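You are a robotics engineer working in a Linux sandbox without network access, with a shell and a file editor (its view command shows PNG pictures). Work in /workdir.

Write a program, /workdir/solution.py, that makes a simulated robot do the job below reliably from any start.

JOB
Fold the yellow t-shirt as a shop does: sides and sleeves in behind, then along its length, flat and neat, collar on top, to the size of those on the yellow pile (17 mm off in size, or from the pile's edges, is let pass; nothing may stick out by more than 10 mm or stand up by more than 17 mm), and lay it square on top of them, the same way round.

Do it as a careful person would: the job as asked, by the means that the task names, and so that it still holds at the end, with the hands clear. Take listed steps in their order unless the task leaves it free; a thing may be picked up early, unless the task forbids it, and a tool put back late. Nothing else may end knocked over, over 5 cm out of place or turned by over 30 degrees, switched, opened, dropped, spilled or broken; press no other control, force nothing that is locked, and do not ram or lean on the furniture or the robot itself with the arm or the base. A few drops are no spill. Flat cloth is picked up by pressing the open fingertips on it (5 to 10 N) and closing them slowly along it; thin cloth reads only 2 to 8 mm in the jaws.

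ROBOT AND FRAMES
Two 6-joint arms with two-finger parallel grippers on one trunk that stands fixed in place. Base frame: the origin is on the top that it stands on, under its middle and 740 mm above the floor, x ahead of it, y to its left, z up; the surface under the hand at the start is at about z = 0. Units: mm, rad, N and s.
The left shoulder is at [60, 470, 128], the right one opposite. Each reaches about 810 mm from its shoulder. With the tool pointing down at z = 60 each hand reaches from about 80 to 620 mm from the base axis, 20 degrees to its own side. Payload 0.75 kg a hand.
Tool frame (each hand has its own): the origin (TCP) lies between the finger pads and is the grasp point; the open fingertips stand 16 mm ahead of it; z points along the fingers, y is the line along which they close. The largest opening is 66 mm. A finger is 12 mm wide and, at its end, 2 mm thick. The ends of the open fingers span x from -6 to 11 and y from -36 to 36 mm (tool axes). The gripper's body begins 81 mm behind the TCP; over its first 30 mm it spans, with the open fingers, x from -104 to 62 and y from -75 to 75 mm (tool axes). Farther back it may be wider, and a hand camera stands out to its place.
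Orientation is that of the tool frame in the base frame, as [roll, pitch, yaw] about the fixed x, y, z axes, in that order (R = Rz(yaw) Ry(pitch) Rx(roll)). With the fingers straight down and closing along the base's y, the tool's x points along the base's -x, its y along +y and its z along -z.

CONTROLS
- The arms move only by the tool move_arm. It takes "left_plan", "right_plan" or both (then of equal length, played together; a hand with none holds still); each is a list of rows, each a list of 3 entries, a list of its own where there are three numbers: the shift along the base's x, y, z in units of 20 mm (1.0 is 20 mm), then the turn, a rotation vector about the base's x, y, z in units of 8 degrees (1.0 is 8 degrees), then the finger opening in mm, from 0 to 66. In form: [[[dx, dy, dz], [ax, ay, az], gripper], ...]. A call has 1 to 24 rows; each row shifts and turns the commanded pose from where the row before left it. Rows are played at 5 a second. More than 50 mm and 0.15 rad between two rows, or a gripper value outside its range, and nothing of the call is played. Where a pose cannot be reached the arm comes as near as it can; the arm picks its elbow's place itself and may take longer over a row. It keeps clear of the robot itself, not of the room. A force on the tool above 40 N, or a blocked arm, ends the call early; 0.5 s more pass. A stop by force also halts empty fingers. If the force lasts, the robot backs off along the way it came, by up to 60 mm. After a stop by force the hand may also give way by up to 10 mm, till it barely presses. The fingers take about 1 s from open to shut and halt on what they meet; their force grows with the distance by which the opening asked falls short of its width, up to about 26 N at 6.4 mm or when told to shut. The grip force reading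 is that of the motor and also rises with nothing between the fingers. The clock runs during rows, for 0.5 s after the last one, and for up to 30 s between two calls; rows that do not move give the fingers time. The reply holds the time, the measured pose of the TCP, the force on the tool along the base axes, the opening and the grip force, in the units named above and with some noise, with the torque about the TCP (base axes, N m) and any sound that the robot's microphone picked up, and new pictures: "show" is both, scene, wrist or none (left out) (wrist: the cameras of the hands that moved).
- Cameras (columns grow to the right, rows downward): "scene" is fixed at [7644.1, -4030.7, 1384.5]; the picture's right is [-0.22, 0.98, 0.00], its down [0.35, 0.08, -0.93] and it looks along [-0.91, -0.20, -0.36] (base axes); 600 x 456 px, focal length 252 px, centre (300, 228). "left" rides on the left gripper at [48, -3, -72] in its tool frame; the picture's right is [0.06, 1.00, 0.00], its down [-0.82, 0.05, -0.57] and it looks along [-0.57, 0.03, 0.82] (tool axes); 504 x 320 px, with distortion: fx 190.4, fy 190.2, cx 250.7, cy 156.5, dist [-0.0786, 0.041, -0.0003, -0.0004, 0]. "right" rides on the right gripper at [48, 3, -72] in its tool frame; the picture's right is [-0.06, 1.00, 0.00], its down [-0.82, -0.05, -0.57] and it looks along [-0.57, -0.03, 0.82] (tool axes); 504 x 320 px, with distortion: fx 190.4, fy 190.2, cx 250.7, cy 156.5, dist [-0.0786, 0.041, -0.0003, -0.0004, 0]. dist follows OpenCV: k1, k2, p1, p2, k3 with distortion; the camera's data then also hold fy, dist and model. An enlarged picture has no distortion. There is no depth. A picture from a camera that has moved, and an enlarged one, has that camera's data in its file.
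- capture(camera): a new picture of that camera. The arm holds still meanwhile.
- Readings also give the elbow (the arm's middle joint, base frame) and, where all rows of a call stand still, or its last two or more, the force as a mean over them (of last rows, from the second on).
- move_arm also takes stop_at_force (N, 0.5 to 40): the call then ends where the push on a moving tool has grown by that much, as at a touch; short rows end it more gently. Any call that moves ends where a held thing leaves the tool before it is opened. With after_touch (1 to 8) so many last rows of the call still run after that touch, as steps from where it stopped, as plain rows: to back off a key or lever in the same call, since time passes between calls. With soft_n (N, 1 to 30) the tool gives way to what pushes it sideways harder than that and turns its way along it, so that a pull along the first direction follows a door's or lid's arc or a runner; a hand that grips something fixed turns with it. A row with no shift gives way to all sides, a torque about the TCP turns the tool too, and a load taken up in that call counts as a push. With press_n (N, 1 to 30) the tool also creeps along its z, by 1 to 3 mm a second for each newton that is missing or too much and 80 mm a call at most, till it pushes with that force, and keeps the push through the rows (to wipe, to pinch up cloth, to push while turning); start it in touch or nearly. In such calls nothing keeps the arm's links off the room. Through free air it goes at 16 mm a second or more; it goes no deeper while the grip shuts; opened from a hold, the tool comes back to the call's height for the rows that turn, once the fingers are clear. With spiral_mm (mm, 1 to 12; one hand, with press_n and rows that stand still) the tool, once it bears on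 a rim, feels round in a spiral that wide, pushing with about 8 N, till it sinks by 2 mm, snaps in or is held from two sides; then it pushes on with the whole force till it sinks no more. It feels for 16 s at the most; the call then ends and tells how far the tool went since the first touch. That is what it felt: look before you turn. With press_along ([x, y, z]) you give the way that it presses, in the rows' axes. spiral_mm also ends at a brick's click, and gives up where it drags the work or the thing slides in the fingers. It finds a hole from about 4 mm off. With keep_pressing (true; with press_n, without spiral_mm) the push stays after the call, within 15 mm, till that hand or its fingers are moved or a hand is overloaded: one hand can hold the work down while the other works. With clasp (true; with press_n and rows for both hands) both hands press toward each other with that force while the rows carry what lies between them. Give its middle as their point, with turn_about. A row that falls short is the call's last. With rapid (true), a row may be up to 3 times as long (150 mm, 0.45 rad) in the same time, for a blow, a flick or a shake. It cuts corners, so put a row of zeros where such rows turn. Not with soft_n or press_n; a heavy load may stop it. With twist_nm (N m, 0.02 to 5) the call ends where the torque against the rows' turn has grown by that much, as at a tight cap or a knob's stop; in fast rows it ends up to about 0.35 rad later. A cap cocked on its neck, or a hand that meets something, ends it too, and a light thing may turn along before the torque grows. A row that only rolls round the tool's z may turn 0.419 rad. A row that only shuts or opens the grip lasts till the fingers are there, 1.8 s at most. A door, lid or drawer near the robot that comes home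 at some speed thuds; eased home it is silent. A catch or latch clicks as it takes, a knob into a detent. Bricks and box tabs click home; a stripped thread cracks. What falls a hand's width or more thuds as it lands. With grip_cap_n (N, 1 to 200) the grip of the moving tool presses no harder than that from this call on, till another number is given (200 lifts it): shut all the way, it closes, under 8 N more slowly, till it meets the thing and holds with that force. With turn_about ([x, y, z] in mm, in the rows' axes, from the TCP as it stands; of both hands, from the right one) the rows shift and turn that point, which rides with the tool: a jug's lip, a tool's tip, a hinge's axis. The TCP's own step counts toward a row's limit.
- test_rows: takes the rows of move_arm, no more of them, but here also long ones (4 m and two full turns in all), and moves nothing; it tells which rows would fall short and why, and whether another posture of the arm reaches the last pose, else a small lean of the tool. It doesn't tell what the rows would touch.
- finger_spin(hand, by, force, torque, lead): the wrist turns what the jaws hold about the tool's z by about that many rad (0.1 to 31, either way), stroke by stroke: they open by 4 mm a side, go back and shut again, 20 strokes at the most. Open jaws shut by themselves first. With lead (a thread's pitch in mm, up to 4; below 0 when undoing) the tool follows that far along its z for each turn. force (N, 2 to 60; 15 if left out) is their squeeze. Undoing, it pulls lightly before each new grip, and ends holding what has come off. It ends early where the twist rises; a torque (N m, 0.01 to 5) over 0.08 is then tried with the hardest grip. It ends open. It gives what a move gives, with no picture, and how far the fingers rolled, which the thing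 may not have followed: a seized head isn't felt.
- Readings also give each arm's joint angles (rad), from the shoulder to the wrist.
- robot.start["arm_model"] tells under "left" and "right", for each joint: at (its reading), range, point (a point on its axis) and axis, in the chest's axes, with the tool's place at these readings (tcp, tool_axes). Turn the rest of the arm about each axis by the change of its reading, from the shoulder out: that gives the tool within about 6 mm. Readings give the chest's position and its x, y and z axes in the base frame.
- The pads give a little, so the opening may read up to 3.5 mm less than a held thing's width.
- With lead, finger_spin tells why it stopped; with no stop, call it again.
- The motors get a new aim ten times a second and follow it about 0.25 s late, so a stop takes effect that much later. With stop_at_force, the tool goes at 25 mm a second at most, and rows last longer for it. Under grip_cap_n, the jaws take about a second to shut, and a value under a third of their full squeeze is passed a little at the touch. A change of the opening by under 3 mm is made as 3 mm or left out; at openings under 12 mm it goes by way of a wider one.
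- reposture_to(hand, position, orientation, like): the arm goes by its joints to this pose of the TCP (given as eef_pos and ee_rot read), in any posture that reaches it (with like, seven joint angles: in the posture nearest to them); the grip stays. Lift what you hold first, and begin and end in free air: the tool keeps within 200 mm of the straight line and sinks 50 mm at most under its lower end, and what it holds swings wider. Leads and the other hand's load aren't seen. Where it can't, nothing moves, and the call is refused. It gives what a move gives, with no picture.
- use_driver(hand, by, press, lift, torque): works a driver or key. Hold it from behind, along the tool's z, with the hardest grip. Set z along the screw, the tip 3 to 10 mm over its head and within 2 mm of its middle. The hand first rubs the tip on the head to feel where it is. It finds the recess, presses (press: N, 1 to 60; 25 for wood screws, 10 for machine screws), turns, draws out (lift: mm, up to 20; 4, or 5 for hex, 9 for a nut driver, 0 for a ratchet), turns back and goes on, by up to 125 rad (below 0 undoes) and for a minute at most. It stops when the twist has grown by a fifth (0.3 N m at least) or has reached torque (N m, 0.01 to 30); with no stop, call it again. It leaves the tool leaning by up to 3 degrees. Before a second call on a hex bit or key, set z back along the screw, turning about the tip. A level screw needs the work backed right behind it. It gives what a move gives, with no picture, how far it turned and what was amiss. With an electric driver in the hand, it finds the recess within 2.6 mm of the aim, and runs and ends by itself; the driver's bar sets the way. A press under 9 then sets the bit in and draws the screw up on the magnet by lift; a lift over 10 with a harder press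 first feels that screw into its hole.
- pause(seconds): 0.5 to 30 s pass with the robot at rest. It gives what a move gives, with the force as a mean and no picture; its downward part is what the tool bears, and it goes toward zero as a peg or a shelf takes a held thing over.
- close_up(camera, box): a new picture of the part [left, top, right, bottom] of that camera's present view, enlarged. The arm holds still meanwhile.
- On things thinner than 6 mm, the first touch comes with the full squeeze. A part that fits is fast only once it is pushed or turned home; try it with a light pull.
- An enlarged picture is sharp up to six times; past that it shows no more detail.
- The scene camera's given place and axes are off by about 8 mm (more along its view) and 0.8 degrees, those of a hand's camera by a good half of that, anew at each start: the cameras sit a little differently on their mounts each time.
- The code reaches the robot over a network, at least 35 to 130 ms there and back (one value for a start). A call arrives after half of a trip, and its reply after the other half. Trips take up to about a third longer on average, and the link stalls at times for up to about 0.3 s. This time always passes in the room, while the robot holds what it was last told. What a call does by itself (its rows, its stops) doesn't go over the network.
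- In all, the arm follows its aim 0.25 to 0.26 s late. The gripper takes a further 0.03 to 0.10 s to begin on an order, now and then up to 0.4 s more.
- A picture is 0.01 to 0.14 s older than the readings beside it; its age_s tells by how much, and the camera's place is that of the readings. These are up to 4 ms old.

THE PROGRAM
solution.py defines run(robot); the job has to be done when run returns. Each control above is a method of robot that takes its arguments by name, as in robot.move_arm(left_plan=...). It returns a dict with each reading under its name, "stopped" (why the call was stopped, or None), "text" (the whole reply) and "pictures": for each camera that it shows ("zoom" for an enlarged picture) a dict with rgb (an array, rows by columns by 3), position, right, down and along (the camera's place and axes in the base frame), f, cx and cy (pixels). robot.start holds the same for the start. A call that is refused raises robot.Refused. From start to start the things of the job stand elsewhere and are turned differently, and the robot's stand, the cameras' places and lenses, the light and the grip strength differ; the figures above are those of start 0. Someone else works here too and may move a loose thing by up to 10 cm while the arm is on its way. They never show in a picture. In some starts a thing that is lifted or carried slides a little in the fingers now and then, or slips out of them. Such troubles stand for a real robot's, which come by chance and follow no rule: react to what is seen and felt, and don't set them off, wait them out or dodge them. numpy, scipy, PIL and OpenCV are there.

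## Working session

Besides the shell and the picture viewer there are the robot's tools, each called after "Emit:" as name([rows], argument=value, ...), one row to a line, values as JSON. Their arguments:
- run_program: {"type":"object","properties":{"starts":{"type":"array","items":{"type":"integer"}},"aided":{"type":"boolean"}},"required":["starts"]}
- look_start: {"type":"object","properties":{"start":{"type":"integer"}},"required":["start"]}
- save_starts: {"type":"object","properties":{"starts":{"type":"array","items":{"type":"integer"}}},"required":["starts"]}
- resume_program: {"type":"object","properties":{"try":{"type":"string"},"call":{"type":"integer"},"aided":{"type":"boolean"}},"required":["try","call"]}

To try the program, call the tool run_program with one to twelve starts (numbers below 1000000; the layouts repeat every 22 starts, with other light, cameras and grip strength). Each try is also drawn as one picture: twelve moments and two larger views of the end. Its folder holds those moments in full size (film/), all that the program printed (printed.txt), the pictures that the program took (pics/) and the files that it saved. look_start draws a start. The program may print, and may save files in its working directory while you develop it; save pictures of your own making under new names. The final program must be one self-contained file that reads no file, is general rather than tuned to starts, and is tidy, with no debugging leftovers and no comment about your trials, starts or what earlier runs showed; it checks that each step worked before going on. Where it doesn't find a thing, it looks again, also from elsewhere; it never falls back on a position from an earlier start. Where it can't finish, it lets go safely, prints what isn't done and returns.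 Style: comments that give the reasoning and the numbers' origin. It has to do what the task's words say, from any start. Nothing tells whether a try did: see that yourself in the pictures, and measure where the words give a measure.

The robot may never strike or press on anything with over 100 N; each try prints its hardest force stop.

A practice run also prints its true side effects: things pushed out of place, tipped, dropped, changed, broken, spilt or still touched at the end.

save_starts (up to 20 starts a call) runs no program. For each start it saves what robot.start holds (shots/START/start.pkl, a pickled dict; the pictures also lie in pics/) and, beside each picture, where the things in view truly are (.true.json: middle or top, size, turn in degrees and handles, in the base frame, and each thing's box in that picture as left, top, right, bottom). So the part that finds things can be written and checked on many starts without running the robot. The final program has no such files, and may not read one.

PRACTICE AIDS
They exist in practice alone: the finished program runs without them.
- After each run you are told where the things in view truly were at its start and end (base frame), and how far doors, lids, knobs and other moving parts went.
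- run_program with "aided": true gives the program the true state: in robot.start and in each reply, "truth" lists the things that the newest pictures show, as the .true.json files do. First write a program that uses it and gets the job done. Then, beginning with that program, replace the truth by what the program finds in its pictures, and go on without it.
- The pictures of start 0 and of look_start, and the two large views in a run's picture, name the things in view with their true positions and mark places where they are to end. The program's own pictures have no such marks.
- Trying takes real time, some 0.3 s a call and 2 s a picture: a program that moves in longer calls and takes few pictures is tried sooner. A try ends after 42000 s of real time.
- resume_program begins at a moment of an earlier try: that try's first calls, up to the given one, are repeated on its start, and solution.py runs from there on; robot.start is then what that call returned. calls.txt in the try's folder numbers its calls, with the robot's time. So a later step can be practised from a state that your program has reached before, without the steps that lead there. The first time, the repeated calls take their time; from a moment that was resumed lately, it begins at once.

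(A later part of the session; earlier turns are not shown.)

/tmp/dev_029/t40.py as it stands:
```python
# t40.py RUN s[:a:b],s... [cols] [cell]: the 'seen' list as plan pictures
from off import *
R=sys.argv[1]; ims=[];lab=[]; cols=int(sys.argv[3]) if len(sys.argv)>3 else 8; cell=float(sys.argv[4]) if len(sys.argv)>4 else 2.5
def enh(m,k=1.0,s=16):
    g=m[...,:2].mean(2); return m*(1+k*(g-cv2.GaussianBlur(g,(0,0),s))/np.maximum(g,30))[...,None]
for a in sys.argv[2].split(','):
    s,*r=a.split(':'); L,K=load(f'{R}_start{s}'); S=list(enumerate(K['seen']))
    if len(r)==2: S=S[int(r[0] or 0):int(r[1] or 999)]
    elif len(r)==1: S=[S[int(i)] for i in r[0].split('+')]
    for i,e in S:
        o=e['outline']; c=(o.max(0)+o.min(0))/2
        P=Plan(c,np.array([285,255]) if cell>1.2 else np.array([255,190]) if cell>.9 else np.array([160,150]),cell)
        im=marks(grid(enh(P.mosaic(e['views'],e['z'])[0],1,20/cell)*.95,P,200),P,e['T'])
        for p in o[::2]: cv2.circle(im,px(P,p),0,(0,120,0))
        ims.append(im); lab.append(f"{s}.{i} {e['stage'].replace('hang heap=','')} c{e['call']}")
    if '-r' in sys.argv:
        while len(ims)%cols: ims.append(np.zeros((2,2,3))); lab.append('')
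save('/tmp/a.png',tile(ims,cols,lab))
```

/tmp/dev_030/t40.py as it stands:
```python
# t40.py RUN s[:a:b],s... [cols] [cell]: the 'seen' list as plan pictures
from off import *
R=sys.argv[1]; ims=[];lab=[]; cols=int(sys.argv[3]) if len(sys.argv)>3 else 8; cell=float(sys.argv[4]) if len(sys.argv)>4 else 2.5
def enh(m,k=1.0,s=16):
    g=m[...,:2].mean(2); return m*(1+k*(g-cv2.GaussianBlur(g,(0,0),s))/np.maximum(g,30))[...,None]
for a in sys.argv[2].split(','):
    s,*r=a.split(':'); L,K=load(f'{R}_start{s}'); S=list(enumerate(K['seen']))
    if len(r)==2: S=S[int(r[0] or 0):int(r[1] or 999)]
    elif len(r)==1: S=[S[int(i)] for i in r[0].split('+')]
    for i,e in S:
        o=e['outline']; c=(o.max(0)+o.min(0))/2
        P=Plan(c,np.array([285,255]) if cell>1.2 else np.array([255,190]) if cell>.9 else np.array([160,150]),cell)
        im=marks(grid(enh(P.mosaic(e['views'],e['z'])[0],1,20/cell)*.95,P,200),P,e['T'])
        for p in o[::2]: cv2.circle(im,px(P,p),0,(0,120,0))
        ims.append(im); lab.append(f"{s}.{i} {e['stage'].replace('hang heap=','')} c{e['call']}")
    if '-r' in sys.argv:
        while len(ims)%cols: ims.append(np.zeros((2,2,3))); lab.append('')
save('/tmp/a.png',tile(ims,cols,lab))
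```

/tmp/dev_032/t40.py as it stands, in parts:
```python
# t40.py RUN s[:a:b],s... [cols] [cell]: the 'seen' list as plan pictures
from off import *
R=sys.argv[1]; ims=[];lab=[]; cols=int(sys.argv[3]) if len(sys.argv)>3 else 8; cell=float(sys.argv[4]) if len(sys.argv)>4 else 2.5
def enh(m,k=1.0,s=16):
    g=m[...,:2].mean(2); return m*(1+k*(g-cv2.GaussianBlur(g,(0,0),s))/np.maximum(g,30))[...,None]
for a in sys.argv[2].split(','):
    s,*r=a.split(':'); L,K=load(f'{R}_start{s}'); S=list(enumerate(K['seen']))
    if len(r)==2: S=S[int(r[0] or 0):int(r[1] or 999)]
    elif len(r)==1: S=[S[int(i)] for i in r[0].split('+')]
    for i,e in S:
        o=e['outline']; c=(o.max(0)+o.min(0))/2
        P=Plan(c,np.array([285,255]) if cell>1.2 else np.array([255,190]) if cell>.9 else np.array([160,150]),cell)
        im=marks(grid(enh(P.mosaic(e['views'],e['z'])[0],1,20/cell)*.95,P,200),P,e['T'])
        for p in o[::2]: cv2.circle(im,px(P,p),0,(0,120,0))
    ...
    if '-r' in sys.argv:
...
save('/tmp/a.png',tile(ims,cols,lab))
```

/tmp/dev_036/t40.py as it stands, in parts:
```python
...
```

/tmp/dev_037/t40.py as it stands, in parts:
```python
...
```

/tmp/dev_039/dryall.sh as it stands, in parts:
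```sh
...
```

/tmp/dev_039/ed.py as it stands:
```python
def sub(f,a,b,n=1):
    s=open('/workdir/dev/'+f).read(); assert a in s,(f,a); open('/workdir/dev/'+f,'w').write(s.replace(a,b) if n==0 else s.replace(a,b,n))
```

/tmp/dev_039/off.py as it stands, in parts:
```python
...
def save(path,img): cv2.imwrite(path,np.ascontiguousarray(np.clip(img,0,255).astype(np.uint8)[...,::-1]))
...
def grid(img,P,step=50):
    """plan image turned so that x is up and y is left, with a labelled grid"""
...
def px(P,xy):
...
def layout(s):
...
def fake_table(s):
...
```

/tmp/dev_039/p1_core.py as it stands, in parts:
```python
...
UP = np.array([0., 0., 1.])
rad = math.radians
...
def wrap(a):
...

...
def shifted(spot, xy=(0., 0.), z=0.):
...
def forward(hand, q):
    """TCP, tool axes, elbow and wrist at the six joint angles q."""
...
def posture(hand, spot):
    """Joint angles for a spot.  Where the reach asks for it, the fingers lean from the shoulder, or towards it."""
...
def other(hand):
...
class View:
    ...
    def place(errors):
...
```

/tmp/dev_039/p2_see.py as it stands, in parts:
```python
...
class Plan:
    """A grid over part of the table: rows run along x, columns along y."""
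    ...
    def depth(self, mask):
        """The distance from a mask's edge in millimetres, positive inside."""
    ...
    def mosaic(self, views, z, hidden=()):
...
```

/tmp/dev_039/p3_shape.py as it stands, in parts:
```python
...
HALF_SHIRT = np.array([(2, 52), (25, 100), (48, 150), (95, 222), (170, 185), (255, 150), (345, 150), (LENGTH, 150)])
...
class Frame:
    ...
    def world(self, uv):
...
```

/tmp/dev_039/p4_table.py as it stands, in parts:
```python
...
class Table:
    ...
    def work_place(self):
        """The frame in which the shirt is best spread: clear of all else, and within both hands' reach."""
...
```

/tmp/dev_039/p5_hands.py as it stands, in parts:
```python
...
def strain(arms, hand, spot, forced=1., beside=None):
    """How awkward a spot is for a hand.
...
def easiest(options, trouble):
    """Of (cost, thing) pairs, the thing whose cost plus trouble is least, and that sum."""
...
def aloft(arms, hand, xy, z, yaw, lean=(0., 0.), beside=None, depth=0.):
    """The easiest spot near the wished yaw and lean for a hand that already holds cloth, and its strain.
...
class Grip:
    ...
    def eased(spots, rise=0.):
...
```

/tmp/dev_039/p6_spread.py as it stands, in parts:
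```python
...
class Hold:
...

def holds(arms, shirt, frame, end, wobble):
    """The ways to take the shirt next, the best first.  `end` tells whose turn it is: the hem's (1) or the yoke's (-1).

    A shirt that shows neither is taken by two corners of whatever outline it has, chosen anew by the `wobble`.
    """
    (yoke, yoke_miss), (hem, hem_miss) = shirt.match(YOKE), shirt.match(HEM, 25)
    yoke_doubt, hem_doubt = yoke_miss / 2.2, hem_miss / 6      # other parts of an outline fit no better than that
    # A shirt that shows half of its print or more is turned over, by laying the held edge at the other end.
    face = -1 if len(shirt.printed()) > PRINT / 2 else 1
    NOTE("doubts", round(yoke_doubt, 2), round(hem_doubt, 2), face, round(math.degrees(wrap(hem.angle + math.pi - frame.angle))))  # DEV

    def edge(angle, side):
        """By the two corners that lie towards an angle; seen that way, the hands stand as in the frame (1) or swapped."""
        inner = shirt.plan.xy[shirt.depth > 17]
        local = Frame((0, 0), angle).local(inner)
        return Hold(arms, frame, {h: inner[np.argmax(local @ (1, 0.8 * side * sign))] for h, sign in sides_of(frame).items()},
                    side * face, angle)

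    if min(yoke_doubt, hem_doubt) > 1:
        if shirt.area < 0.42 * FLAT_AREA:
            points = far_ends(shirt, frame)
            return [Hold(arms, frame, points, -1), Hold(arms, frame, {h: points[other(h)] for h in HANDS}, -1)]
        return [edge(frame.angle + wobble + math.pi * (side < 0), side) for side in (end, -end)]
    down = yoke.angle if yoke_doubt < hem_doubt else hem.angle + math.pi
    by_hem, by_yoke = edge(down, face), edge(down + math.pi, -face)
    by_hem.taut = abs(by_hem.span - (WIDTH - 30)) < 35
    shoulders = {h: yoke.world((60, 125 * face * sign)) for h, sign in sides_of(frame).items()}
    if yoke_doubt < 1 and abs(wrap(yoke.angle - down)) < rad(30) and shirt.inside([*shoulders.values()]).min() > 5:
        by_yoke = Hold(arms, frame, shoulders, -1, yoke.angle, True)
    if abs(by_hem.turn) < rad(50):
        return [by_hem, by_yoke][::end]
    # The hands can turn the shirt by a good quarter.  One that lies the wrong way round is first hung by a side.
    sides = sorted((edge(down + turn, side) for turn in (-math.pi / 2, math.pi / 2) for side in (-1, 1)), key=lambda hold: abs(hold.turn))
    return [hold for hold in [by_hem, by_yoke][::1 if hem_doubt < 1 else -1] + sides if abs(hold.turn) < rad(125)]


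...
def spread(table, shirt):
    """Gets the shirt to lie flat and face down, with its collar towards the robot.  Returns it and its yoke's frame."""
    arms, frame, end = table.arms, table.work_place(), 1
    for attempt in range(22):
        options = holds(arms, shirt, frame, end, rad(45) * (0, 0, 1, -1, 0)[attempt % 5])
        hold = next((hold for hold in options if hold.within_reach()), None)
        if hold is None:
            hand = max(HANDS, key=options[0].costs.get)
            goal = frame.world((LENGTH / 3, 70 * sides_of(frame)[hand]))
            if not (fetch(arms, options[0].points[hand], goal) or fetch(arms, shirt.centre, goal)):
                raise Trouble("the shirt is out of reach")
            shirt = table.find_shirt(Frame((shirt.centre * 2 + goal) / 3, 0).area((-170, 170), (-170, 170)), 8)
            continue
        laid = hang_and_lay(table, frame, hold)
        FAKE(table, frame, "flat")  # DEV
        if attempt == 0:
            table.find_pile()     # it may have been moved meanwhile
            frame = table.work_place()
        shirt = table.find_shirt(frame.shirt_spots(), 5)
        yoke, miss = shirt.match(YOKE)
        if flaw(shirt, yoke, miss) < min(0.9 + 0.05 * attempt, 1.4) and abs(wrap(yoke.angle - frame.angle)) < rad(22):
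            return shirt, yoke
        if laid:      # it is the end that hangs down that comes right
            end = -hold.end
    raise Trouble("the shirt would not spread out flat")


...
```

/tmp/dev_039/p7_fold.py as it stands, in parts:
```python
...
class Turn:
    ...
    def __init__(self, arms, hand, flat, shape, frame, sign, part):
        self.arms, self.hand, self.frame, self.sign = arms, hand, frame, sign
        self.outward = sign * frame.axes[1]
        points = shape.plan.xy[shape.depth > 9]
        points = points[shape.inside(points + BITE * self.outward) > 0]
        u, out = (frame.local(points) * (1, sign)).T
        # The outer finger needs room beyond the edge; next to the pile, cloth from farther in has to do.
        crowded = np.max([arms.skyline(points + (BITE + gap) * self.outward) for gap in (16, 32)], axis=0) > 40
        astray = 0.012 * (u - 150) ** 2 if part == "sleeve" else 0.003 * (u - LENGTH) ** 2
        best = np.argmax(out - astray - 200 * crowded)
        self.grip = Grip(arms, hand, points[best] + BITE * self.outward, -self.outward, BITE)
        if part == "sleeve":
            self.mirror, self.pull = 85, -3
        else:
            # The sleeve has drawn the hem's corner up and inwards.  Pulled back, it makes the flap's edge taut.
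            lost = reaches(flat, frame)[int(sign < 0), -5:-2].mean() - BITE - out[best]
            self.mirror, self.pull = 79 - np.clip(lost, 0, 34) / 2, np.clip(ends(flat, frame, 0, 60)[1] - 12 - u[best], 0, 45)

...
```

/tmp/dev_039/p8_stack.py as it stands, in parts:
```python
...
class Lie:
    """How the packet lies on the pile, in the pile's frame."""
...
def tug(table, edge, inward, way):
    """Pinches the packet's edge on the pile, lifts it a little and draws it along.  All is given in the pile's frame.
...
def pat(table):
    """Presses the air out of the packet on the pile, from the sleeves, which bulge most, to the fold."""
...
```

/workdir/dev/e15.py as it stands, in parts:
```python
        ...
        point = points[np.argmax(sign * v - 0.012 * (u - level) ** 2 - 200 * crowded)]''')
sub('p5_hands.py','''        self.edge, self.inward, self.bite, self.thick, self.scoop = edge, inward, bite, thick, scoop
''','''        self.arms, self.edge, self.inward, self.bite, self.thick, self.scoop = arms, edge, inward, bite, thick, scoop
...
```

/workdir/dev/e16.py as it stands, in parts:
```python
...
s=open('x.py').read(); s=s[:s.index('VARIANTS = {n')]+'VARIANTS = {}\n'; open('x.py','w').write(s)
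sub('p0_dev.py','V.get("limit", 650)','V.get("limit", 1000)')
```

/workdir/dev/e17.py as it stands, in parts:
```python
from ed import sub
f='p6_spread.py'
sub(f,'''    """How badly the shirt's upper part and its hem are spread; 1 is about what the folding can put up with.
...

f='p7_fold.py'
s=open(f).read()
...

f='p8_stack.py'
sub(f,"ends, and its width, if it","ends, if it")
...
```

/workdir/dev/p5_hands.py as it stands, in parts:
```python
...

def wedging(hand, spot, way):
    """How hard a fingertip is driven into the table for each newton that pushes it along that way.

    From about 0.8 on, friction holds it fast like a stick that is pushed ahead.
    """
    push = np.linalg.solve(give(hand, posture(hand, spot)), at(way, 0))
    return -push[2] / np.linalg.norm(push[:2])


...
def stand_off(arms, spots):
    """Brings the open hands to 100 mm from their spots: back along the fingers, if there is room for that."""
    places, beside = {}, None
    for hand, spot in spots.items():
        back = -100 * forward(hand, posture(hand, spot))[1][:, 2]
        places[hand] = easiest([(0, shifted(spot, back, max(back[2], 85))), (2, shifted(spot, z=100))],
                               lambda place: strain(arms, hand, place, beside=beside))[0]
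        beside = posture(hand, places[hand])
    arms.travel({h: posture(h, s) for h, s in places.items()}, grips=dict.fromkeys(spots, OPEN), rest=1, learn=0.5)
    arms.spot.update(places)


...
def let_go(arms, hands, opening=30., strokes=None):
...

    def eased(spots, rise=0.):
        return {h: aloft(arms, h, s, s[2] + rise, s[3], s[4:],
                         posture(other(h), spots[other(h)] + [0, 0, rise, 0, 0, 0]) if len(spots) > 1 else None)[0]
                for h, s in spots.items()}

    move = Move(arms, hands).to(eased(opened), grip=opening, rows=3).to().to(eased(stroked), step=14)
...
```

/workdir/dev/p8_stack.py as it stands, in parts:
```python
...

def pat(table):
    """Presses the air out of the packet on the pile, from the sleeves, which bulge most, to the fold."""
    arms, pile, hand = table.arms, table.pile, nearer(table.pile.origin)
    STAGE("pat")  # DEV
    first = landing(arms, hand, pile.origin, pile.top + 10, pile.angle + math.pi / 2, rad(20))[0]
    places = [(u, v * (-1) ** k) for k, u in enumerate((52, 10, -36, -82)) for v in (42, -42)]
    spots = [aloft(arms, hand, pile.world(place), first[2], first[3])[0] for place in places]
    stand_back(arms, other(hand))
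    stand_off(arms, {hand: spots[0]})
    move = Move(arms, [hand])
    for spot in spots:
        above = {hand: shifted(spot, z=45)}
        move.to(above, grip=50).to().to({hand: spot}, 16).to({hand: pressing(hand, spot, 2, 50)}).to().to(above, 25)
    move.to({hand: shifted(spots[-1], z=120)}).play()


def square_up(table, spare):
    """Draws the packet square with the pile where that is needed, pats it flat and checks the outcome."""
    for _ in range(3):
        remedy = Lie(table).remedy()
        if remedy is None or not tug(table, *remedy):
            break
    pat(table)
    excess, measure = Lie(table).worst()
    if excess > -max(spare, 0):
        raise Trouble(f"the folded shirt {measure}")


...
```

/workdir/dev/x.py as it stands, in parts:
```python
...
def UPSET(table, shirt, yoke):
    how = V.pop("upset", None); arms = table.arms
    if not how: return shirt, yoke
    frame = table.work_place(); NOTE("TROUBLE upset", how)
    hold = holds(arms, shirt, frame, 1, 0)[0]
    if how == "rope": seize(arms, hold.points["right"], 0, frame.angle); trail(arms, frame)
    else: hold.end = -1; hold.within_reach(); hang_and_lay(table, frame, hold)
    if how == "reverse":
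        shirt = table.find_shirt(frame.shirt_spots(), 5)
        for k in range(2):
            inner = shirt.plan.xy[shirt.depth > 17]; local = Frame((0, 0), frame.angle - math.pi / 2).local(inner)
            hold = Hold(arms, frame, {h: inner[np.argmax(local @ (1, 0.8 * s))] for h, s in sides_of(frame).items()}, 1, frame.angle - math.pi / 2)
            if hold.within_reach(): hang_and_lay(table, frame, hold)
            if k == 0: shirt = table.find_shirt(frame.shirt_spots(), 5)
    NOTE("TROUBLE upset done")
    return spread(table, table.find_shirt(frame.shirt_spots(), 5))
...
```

```bash
cd /workdir/dev && cat > e1.py <<'EOF'
from ed import sub
sub('p5_hands.py','''    places, beside = {}, None
    for hand, spot in spots.items():
        back = -100 * forward(hand, posture(hand, spot))[1][:, 2]
        places[hand] = easiest([(0, shifted(spot, back, max(back[2], 85))), (2, shifted(spot, z=100))],
                               lambda place: strain(arms, hand, place, beside=beside))[0]
        beside = posture(hand, places[hand])
''','''    def place(hand, upright):
        back = 100 * (UP if upright else -forward(hand, posture(hand, spots[hand]))[1][:, 2])
        return shifted(spots[hand], back, max(back[2], 85))

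    options = [(2 * sum(choice), dict(zip(spots, map(place, spots, choice))))
               for choice in itertools.product((False, True), repeat=len(spots))]
    places = easiest(options, lambda both: sum(strain(arms, h, s, 1, fellow(h, both)) for h, s in both.items()))[0]
''')
sub('p5_hands.py','''def wedging(''','''def fellow(hand, spots):
    """The other arm's posture, if it has a spot too."""
    return posture(other(hand), spots[other(hand)]) if len(spots) > 1 else None


def wedging(''')
sub('p5_hands.py','''    def eased(spots, rise=0.):
        return {h: aloft(arms, h, s, s[2] + rise, s[3], s[4:],
                         posture(other(h), spots[other(h)] + [0, 0, rise, 0, 0, 0]) if len(spots) > 1 else None)[0]
                for h, s in spots.items()}
''','''    def eased(spots, rise=0.):
        spots = {h: shifted(s, z=rise) for h, s in spots.items()}
        return {h: aloft(arms, h, s, s[2], s[3], s[4:], fellow(h, spots))[0] for h, s in spots.items()}
''')
sub('p6_spread.py','def holds(arms, shirt, frame, end, wobble):','def holds(arms, shirt, frame, end, wobble, inset):')
sub('p6_spread.py','''chosen anew by the `wobble`.
''','''chosen anew by the `wobble`.
    Corners are pinched `inset` from the edge.
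''')
sub('p6_spread.py','yoke_miss / 2.2, hem_miss / 6      # other parts of an outline fit no better than that','yoke_miss / 2.6, hem_miss / 6.6      # other parts of an outline seldom fit better')
sub('p6_spread.py','inner = shirt.plan.xy[shirt.depth > 17]','inner = shirt.plan.xy[shirt.depth > min(inset, 0.7 * shirt.depth.max())]')
sub('p6_spread.py','if yoke_doubt < 1 and abs(wrap(yoke.angle - down))','if yoke_doubt < 0.87 and abs(wrap(yoke.angle - down))')
sub('p6_spread.py','down = yoke.angle if yoke_doubt < hem_doubt else','down = yoke.angle if yoke_doubt + 0.05 < hem_doubt else')
sub('p6_spread.py','''    arms, frame, end = table.arms, table.work_place(), 1
    for attempt in range(22):
        options = holds(arms, shirt, frame, end, rad(45) * (0, 0, 1, -1, 0)[attempt % 5])
''','''    arms, frame = table.arms, table.work_place()
    end, misses, area = 1, 0, 0.
    for attempt in range(22):
        # While the shirt opens up, the course is kept; where a pinch has missed, the next one is farther in.
        wobble = rad(45) * (0, 1, -1)[attempt % 3] * (shirt.area < area + 2000)
        options, area = holds(arms, shirt, frame, end, wobble, 17 + 12 * (misses % 3)), shirt.area
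''')
sub('p6_spread.py','''        if laid:      # it is the end that hangs down that comes right
            end = -hold.end
''','''        end, misses = (-hold.end, 0) if laid else (end, misses + 1)     # it is the end that hangs down that comes right
''')
sub('p0_dev.py','hold = holds(arms, shirt, frame, 1, 0)[0]','hold = holds(arms, shirt, frame, 1, 0, 17)[0]')
sub('p7_fold.py','self.mirror, self.pull = 85, -3','self.mirror, self.pull = 86, -3')
sub('p8_stack.py','''def pat(table):
    """Presses the air out of the packet on the pile, from the sleeves, which bulge most, to the fold."""''','''def pat(table, pinched):
    """Presses the air out of the packet on the pile, from the sleeves, which bulge most, to the fold.

    The edges that have been pinched, which leaves a ridge, come last.
    """''')
sub('p8_stack.py','''for v in (42, -42)]
''','''for v in (42, -42)]
    places += [np.clip(edge, (-95, -58), (95, 58)) for edge in pinched]
''')
sub('p8_stack.py','''    for _ in range(3):
        remedy = Lie(table).remedy()
        if remedy is None or not tug(table, *remedy):
            break
    pat(table)
''','''    pinched = []
    while len(pinched) < 3 and (remedy := Lie(table).remedy()):
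        pinched.append(remedy[0] + remedy[2])
        if not tug(table, *remedy):
            break
    pat(table, pinched)
''')
EOF
python3 e1.py && ./dryall.sh 17 4; grep -n "work place\|=====\|TIGHT\|^grip" /tmp/dry/17/log.txt | cut -c1-260; cat fk.py; python3 -V
```

```text
30:work place (np.float64(37.3), array([-90.,   0.]), -178)
33:===== hang heap=True end=-1 call 75
52:work place (np.float64(37.2), array([-90.,   0.]), -178)
58:===== side call 113
74:===== side call 139
90:===== side call 167
100:TIGHT arms 475 pole 182 intrusion 5 joints 0.13
107:===== side call 193
124:===== length call 225
125:grip right [-485.29  -76.15    0.      1.96   -0.14    0.6 ] 2.3986158438349303
135:grip left [-490.65   44.53    0.     -1.88   -0.15   -0.8 ] 3.6245205423412075
140:TIGHT arms 98 pole 186 intrusion 7 joints 0.02
168:===== stack call 260
169:grip right [-270.57  -72.06    0.      1.61    0.1     0.  ] 0.18121590486360065
181:grip left [-277.58   52.31    0.     -1.65    0.08   -0.36] 0.8191994380717316
192:grips {'left': array([183.87, -66.22]), 'right': array([182.46,  65.78])} -0.3566978328020803 215.3300917244143
199:TIGHT arms 32 pole -9 intrusion 0 joints 0.18 13/21r[-177.   69.  271.]p8i0 14/21r[-155.   91.  271.]p-4i0 15/21r[-134.  112.  271.]p-9i0 16/21r[-112.  133.  271.]p-4i0 17/21r[-91. 155. 271.]p7i0
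206:TIGHT arms 35 pole -36 intrusion 0 joints 0.01 2/22r[-83. 155. 209.]p-9i0 3/22r[-75. 157. 207.]p-24i0 4/22r[-67. 158. 206.]p-35i0 5/22r[-60. 159. 204.]p-36i0 6/22r[-52. 160. 202.]p-24i0 7/22r[-44. 161. 201.]p-4i0
213:TIGHT arms 52 pole 21 intrusion 25 joints 0.10 4/14l[130. 297.  81.]p32i25 5/14l[132. 298.  82.]p35i19
220:===== pat call 287
231:work place (np.float64(37.2), array([-90.,   0.]), -178)
236:===== unfold call 312
243:TIGHT arms 296 pole -27 intrusion 0 joints 0.09 1/42l[-104.    0.   96.]p4i0 2/42l[-104.    0.  134.]p-3i0 3/42l[-104.    0.  172.]p-7i0 4/42l[-104.    0.  210.]p-11i0 5/42l[-104.    0.  248.]p-13i0 6/42l[-104.    0.  286.]p-15i0 7/42l[-104.    0.  324.]p-
252:work place (np.float64(37.2), array([-90.,   0.]), -178)
255:===== hang heap=False end=1 call 340
271:work place (np.float64(37.2), array([-90.,   0.]), -178)
277:===== side call 378
293:===== side call 404
309:===== side call 432
325:===== side call 458
342:===== length call 490
343:grip right [-483.56  -73.28    0.      1.96   -0.14    0.6 ] 2.3980755718250446
353:grip left [-490.23   47.35    0.     -1.88   -0.15   -0.79] 3.6301235494108077
358:TIGHT arms 95 pole 186 intrusion 7 joints 0.02
385:===== stack call 522
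386:grip right [-270.81  -71.66    0.      1.6     0.1     0.  ] 0.18327329963564995
396:grip left [-276.61   52.76    0.     -1.65    0.07   -0.36] 0.8168703541176023
407:grips {'left': array([183.92, -66.62]), 'right': array([183.21,  65.38])} -0.15529339236322784 215.63770157304793
414:TIGHT arms 32 pole -9 intrusion 0 joints 0.17 14/21r[-156.   92.  274.]p-3i0 15/21r[-134.  113.  274.]p-9i0 16/21r[-113.  134.  274.]p-4i0 17/21r[-91. 155. 274.]p6i0
421:TIGHT arms 35 pole -35 intrusion 0 joints 0.01 1/22r[-91. 155. 214.]p8i0 2/22r[-83. 156. 212.]p-9i0 3/22r[-76. 157. 210.]p-24i0 4/22r[-68. 158. 209.]p-34i0 5/22r[-60. 159. 207.]p-35i0 6/22r[-53. 160. 206.]p-25i0 7/22r[-45. 161. 204.]p-3i0
428:TIGHT arms 52 pole 20 intrusion 26 joints 0.10 4/14l[129. 298.  81.]p31i26 5/14l[132. 298.  82.]p34i19
435:===== pat call 547
446:work place (np.float64(37.2), array([-90.,   0.]), -178)
451:===== unfold call 572
454:TIGHT arms 340 pole 8 intrusion 0 joints 0.46 4/5r[-104.   -0.   56.]p8i0
459:TIGHT arms 294 pole -27 intrusion 0 joints 0.16 1/42r[-104.   -0.   98.]p3i0 2/42r[-104.   -0.  136.]p-4i0 3/42r[-104.   -0.  174.]p-10i0 4/42r[-104.   -0.  212.]p-13i0 5/42r[-104.   -0.  250.]p-15i0 6/42r[-104.   -0.  288.]p-17i0 7/42r[-104.   -0.  326.]p
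468:work place (np.float64(37.2), array([-90.,   0.]), -178)
471:===== hang heap=False end=1 call 602
487:work place (np.float64(37.2), array([-90.,   0.]), -178)
493:===== side call 640
509:===== side call 666
525:===== side call 694
541:===== side call 720
558:===== length call 752
559:grip right [-484.76  -73.05    0.      1.95   -0.14    0.6 ] 2.3994254525035297
569:grip left [-490.23   47.22    0.     -1.89   -0.13   -0.71] 3.561960478389548
600:===== stack call 784
601:grip right [-271.39  -71.34    0.      1.59    0.1     0.  ] 0.18827149695578194
611:grip left [-275.77   53.14    0.     -1.66    0.07   -0.36] 0.8116093814437377
622:grips {'left': array([183.65, -65.52]), 'right': array([183.22,  66.48])} 0.8904828787281808 215.55307623146902
629:TIGHT arms 33 pole -9 intrusion 0 joints 0.18 12/20r[-177.   70.  272.]p7i0 13/20r[-155.   91.  272.]p-5i0 14/20r[-134.  112.  272.]p-9i0 15/20r[-112.  133.  272.]p-5i0 16/20r[-91. 154. 272.]p6i0
636:TIGHT arms 36 pole -36 intrusion 0 joints 0.01 2/22r[-83. 155. 210.]p-9i0 3/22r[-75. 156. 209.]p-24i0 4/22r[-67. 157. 207.]p-34i0 5/22r[-60. 158. 206.]p-36i0 6/22r[-52. 159. 204.]p-24i0 7/22r[-45. 160. 202.]p-4i0 8/22r[-37. 161. 201.]p8i0
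649:===== pat call 809
660:work place (np.float64(37.2), array([-90.,   0.]), -178)
665:===== unfold call 834
668:TIGHT arms 337 pole 8 intrusion 0 joints 0.43 4/5l[-104.    1.   56.]p8i0
673:TIGHT arms 296 pole -27 intrusion 0 joints 0.08 1/41l[-104.    1.   98.]p3i0 2/41l[-104.    1.  136.]p-4i0 3/41l[-104.    1.  174.]p-8i0 4/41l[-104.    1.  212.]p-11i0 5/41l[-104.    1.  250.]p-13i0 6/41l[-104.    1.  289.]p-17i0 7/41l[-104.    1.  327.]p-
682:work place (np.float64(37.2), array([-90.,   0.]), -178)
685:===== hang heap=False end=1 call 862
701:work place (np.float64(37.2), array([-90.,   0.]), -178)
707:===== side call 900
723:===== side call 926
739:===== side call 954
755:===== side call 980
772:===== length call 1012
773:grip right [-483.53  -73.33    0.      1.96   -0.14    0.6 ] 2.398421719987023
783:grip left [-490.27   47.3     0.     -1.88   -0.15   -0.79] 3.6298094576794138
814:===== stack call 1044
815:grip right [-270.78  -71.58    0.      1.6     0.1     0.  ] 0.18319161352084182
825:grip left [-276.57   52.84    0.     -1.65    0.07   -0.36] 0.8169506418327774
836:grips {'left': array([183.84, -66.62]), 'right': array([183.13,  65.38])} -0.15555443597654842 215.5997132747127
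843:TIGHT arms 39 pole -7 intrusion 0 joints 0.17 13/20r[-156.   92.  271.]p-2i0 14/20r[-134.  113.  271.]p-7i0 15/20r[-113.  134.  271.]p-3i0 16/20r[-91. 155. 271.]p7i0
850:TIGHT arms 35 pole -37 intrusion 0 joints 0.01 2/22r[-83. 156. 209.]p-9i0 3/22r[-75. 157. 207.]p-24i0 4/22r[-68. 158. 206.]p-35i0 5/22r[-60. 159. 204.]p-37i0 6/22r[-52. 160. 202.]p-25i0 7/22r[-45. 161. 201.]p-4i0
857:TIGHT arms 52 pole 22 intrusion 23 joints 0.09 4/14l[129. 297.  83.]p33i23 5/14l[132. 298.  84.]p36i17
864:===== pat call 1069
from fake import *
s=int(sys.argv[2]); T=fake_table(s%22); P=Plan((0,0),850,2.)
base=np.where((T.plan.read(T.margin,P.xy)>-5)[...,None],200,np.array([120,100,90])).astype(np.uint8)
def poly(m,pts,c): cv2.fillPoly(m,[((np.array(pts)-P.origin)/P.cell)[:,::-1].round().astype(np.int32)],c)
def rect(F,u0,u1,v): return F.world([(u0,-v),(u1,-v),(u1,v),(u0,v)])
Y=(230,190,70)
top=np.zeros(P.shape+(3,),np.uint8); poly(top,rect(T.pile,-114,111,92),Y); poly(top,rect(T.pile,-15,15,65),(110,90,120)); poly(top,rect(T.pile,-65,-42,65),(110,90,120))
def show(R,F,what):
    m=base.copy(); h=np.vstack([HALF_YOKE,[(48,150),(95,225),(170,185),(165,153),(430,153)]])
    if what=='heap':
        a=np.linspace(0,6.28,30); poly(m,F.world(np.c_[120*np.cos(a),85*np.sin(a)]),Y)
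    else: poly(m,{'flat':F.world(np.vstack([h,h[::-1]*[1,-1]])),'strip':rect(F,0,430,88),'packet':rect(F,0,219,90)}[what],Y)
    R.tex=(P,m); R.top=top
Fake.show=show
H={0:-12,1:-46,2:1,3:-26,4:9,5:-19,6:-38,7:-53,8:-50,9:8,10:-19,11:-8,12:-57,13:0,14:6,15:-34,16:-26,17:148,18:-10,19:-47,20:-38,21:-52}
os.makedirs(f'/tmp/dry/{s}',exist_ok=True);os.chdir(f'/tmp/dry/{s}')
exec(compile(open('/workdir/dev/'+sys.argv[1]).read(),'x','exec'),off.__dict__)
off.calibrate=lambda a,v: dict(left=999,right=999)
R=Fake(s); R.show(Frame(PL[str(s%22)][3:],rad(H[s%22]-22)),'heap'); t=time.time(); off.run(R); print(s,'sim time',round(R.t),'cpu',round(time.time()-t))
Python 3.13.15Traceback (most recent call last):
  File "/workdir/dev/e1.py", line 53, in <module>
    sub('p0_dev.py','hold = holds(arms, shirt, frame, 1, 0)[0]','hold = holds(arms, shirt, frame, 1, 0, 17)[0]')
    ~~~^^^^^^^^^^^^^^^^^^^^^^^^^^^^^^^^^^^^^^^^^^^^^^^^^^^^^^^^^^^^^^^^^^^^^^^^^^^^^^^^^^^^^^^^^^^^^^^^^^^^^^^^^
  File "/workdir/dev/ed.py", line 2, in sub
    s=open('/workdir/dev/'+f).read(); assert a in s,(f,a); open('/workdir/dev/'+f,'w').write(s.replace(a,b) if n==0 else s.replace(a,b,n))
                                             ^^^^^^
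AssertionError: ('p0_dev.py', 'hold = holds(arms, shirt, frame, 1, 0)[0]')
```

```bash
cd /workdir/dev && cat > t67.py <<'EOF'
from off import *
L,K=layout(17); T=fake_table(17); P=Plan((-100,0),np.array([620,700]),1.5)
im=grid(P.mosaic(K['scan']+K['survey'],0)[0],P,100)
for m,c in((T.margin>0,(0,160,0)),(T.things>0,(255,0,0))):
    for o in cv2.findContours(m.astype(np.uint8),0,1)[0]:
        for p in T.plan.origin+5*o[:,0,::-1]: cv2.circle(im,px(P,p),1,c,-1)
F=T.work_place(); print(_OUT)
cv2.polylines(im,[np.array([px(P,p) for p in F.world(np.vstack([HALF_SHIRT,HALF_SHIRT[::-1]*[1,-1]]))])],True,(0,0,255))
save('/tmp/a.png',im)
EOF
python3 t67.py; ls -d ../runs/*_start17 ../runs/*_start39 ../runs/*_start61 2>/dev/null; for d in ../runs/*_start*; do s=${d##*start}; [ $((s%22)) = 17 ] && echo $d; done 2>/dev/null
```

```text
../runs/007_start17
../runs/009_start17
../runs/013_start17
../runs/007_start17
../runs/009_start17
../runs/013_start17
../runs/037_start369Traceback (most recent call last):
  File "/workdir/dev/t67.py", line 7, in <module>
    F=T.work_place(); print(_OUT)
                            ^^^^
NameError: name '_OUT' is not defined
```

View /tmp/a.png

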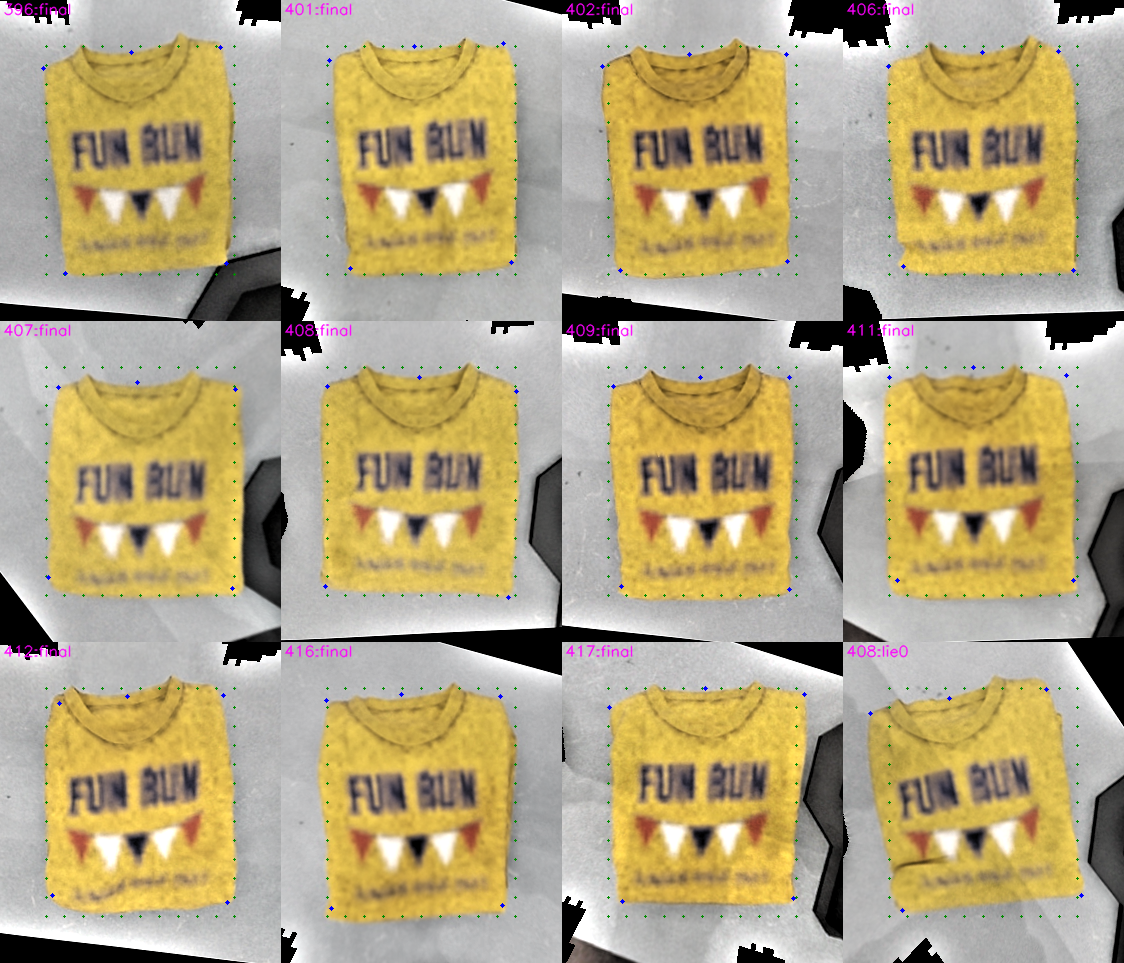

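```bash
cd /workdir/dev && (echo "from ed import sub"; sed -n '53,$p' e1.py | sed "s/'p0_dev.py'/'x.py'/") > e2.py && python3 e2.py && sed -i 's/; print(_OUT)//' t67.py && python3 t67.py; grep -n "work place\|=====\|TIGHT\|^flaw\|TROUBLE\|STOPPED\|SHORT\|^hold\|^grip\|^packet" ../runs/037_start369/log.txt | sed 's/np.float64//g; s/array//g' | cut -c1-170 | head -70
```

```text
36:work place ((41.2), ([-90.,   0.]), -177)
38:hold -1 -31 {'left': ([ -30.5, -104. ]), 'right': ([  76., -266.])} {'left': (16.306547908705422), 'right': (2.1837653186458983)}
39:hold -1 149 {'left': ([  76., -266.]), 'right': ([ -30.5, -104. ])} {'left': (44.54953362411895), 'right': (1.6968542993998073)}
40:===== fetch call 88
48:TIGHT arms 329 pole -31 intrusion 0 joints 0.51 0/4r[-56. -84.  26.]p-12i0 1/4r[-81. -63.  23.]p-31i0 2/4r[-106.  -43.   20.]p-14i0
49:#95 t=86.5 wall=295  |r n=4 [-52.1 -89.   29.3] e=[ 79. -71.  14.] w=3.0 Fz=-0.9 SHORT row 1 (row 1: the arm would meet the robot's body; short by 9.0 mm and 0.035 rad
50:#96 t=87.3 wall=313  |r n=3 [-52.6 -88.7  28.8] e=[ 78. -71.  14.] w=3.0 Fz=-0.6 SHORT row 1 (row 1: the arm would meet the robot's body; short by 41.0 mm and 0.122 ra
51:#97 t=88.2 wall=329 rapid |r n=2 [-52.6 -88.7  28.8] e=[ 78. -71.  14.] w=3.0 Fz=-1.3 SHORT row 1 (row 1: the arm would meet the robot's body; short by 78.0 mm and 0.2
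52:#98 t=89.0 wall=345 rapid |r n=1 [-52.6 -88.7  28.8] e=[ 78. -71.  14.] w=3.0 Fz=-0.6 SHORT row 1 (row 1: the arm would meet the robot's body; short by 110.0 mm and 0.
59:hold -1 -27 {'left': ([-42.41, -75.97]), 'right': ([  64.09, -263.47])} {'left': (9.062885242167013), 'right': (1.6587026175023878)}
60:===== hang heap=True end=-1 call 119
62:TROUBLE the arms have no clear way
63:work place ((41.2), ([-90.,   0.]), -177)
70:===== unfold call 142
85:work place ((41.2), ([-90.,   0.]), -177)
87:hold -1 -92 {'left': ([-496.26,  -75.98]), 'right': ([-143.76,  -45.98])} {'left': (36.5796261310216), 'right': (2.927586601370341)}
88:hold -1 88 {'left': ([-143.76,  -45.98]), 'right': ([-496.26,  -75.98])} {'right': (3.3453797330895565), 'left': (3.817997302201471)}
89:===== hang heap=True end=-1 call 172
114:work place ((41.2), ([-90.,   0.]), -178)
119:flaw 4.527333333333333 1.5717932 [133.55 249.67] [0. 0.] 0
121:hold 1 18 {'left': ([-243.4 ,   88.63]), 'right': ([-294.4 ,  -98.87])} {'right': (0.2791871120419308), 'left': (0.8336943367252263)}
122:===== hang heap=False end=1 call 212
127:#216 t=218.3 wall=1329 rapid |l n=2 [-240.7   92.    43.4] e=[ 0.  0. -2.] w=0.0 Fz=0.9 |r n=2 [-295.1 -102.5   45. ] e=[-3. -1.  0.] w=3.7 Fz=2.2 STOPPED stopped in 
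135:flaw 4.496133333333334 1.5750977 [132.82 248.82] [0. 0.] 0
137:hold 1 -38 {'left': ([-322.9 ,  -41.87]), 'right': ([-160.9 , -229.37])} {'left': (2.6711882006950747), 'right': (0.2039450638239107)}
138:===== hang heap=False end=1 call 241
151:flaw 4.4203833333333336 1.542573 [128.94 247.1 ] [0. 0.] 0
153:hold 1 41 {'left': ([-142.9 ,  192.13]), 'right': ([-325.9 ,  -37.37])} {'right': (0.8658310221040426), 'left': (0.2676227684015382)}
154:===== hang heap=False end=1 call 271
177:flaw 0.9339333333333333 0.7719751 [213.99 147.83] [180.05 134.55] 0
179:hold 1 -86 {'left': ([-490.9 , -188.87]), 'right': ([-213.4 , -197.87])} {'left': (268.3490149927993), 'right': (0.2818706943835523)}
180:hold -1 -84 {'left': ([-479.53,  151.5 ]), 'right': ([-229.96,  136.94])} {'right': (11.120968585848376), 'left': (3.2110016879404903)}
181:===== hang heap=False end=-1 call 317
183:TIGHT arms 43 pole -13 intrusion 0 joints 0.21 0/5r[-230.  137.   89.]p-13i0 1/5r[-230.  137.   76.]p-9i0 2/5r[-230.  137.   63.]p-6i0 3/5r[-230.  137.   50.]p-1i0 4/
185:TIGHT arms 54 pole 6 intrusion 0 joints 0.14 0/10r[-230.  137.   28.]p6i0
188:TIGHT arms 53 pole -1 intrusion 0 joints 0.19 0/2r[-228.  133.   22.]p7i0 1/2r[-228.  133.   47.]p-1i0
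191:TIGHT arms 55 pole 7 intrusion 0 joints 0.09 0/36r[-240.  111.   70.]p7i0
200:flaw 1.2762333333333333 1.9328685 [249.44 150.06] [0. 0.] 0
202:hold 1 -4 {'left': ([-489.4 ,   82.63]), 'right': ([-459.4 , -196.37])} {'left': (2.5727321580468514), 'right': (0.5363987531426706)}
203:===== hang heap=False end=1 call 346
208:#350 t=359.3 wall=2415 rapid |l n=2 [-483.7   86.9   43.8] e=[ 3.  2. -1.] w=0.0 Fz=-0.4 |r n=2 [-456.1 -201.1   43. ] e=[ 1. -3. -2.] w=2.2 Fz=-1.7 STOPPED stopped i
215:flaw 1.4026833333333333 1.9650092 [242.62 158.24] [0. 0.] 0
217:hold 1 -5 {'left': ([-489.4 ,   73.63]), 'right': ([-451.9 , -197.87])} {'left': (2.8592621773727718), 'right': (0.3763959803291907)}
218:===== hang heap=False end=1 call 377
225:TIGHT arms 59 pole 8 intrusion 0 joints 0.05 21/34r[-146. -142.  330.]p8i0
233:flaw 1.4202333333333332 0.9558066 [198.51 154.66] [146.4  120.97] 0
235:hold -1 -5 {'left': ([-197.31,  139.37]), 'right': ([-162.81, -108.23])} {'right': (0.27077103576821804), 'left': (0.4672988344477226)}
236:===== hang heap=False end=-1 call 414
```

View /tmp/a.png

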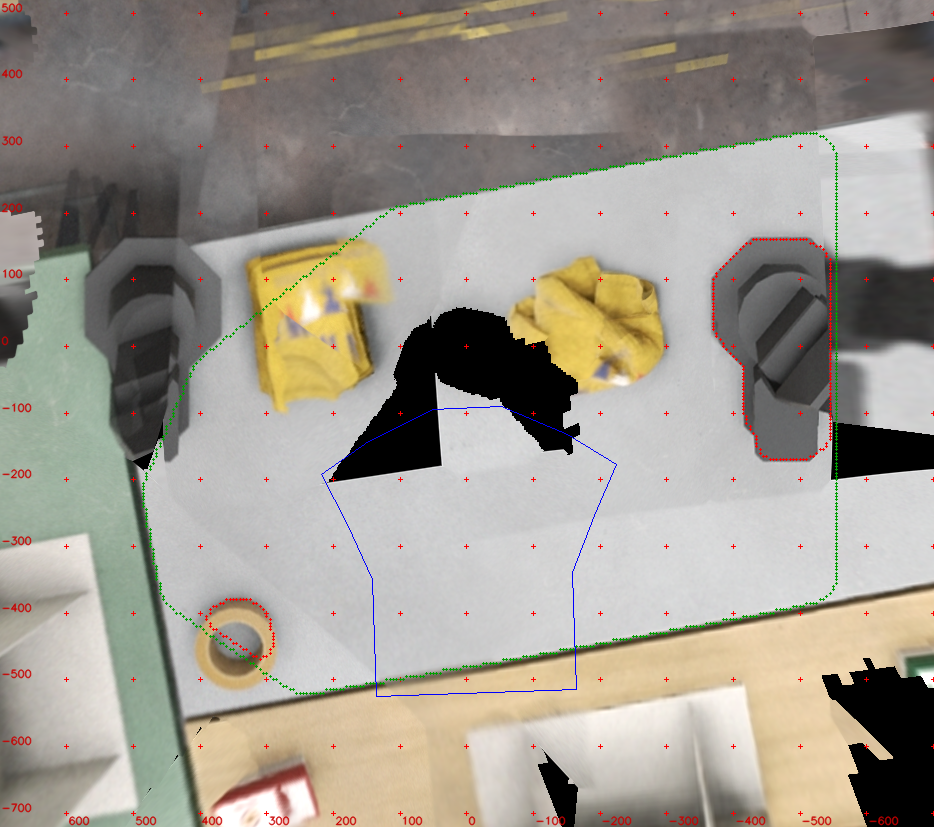

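```bash
cd /workdir/dev && grep -n "=====\|TIGHT\|^flaw\|TROUBLE\|STOPPED\|SHORT\|^grip\|^packet\|^rest" ../runs/037_start369/log.txt | sed 's/np.float64//g; s/array//g; s/wall=.*\(STOPPED\|SHORT\)/\1/' | cut -c1-130 | awk -F: '$1>236' | head -70; python3 t40.py 037 369 7 2.6
```

```text
(no output)
```

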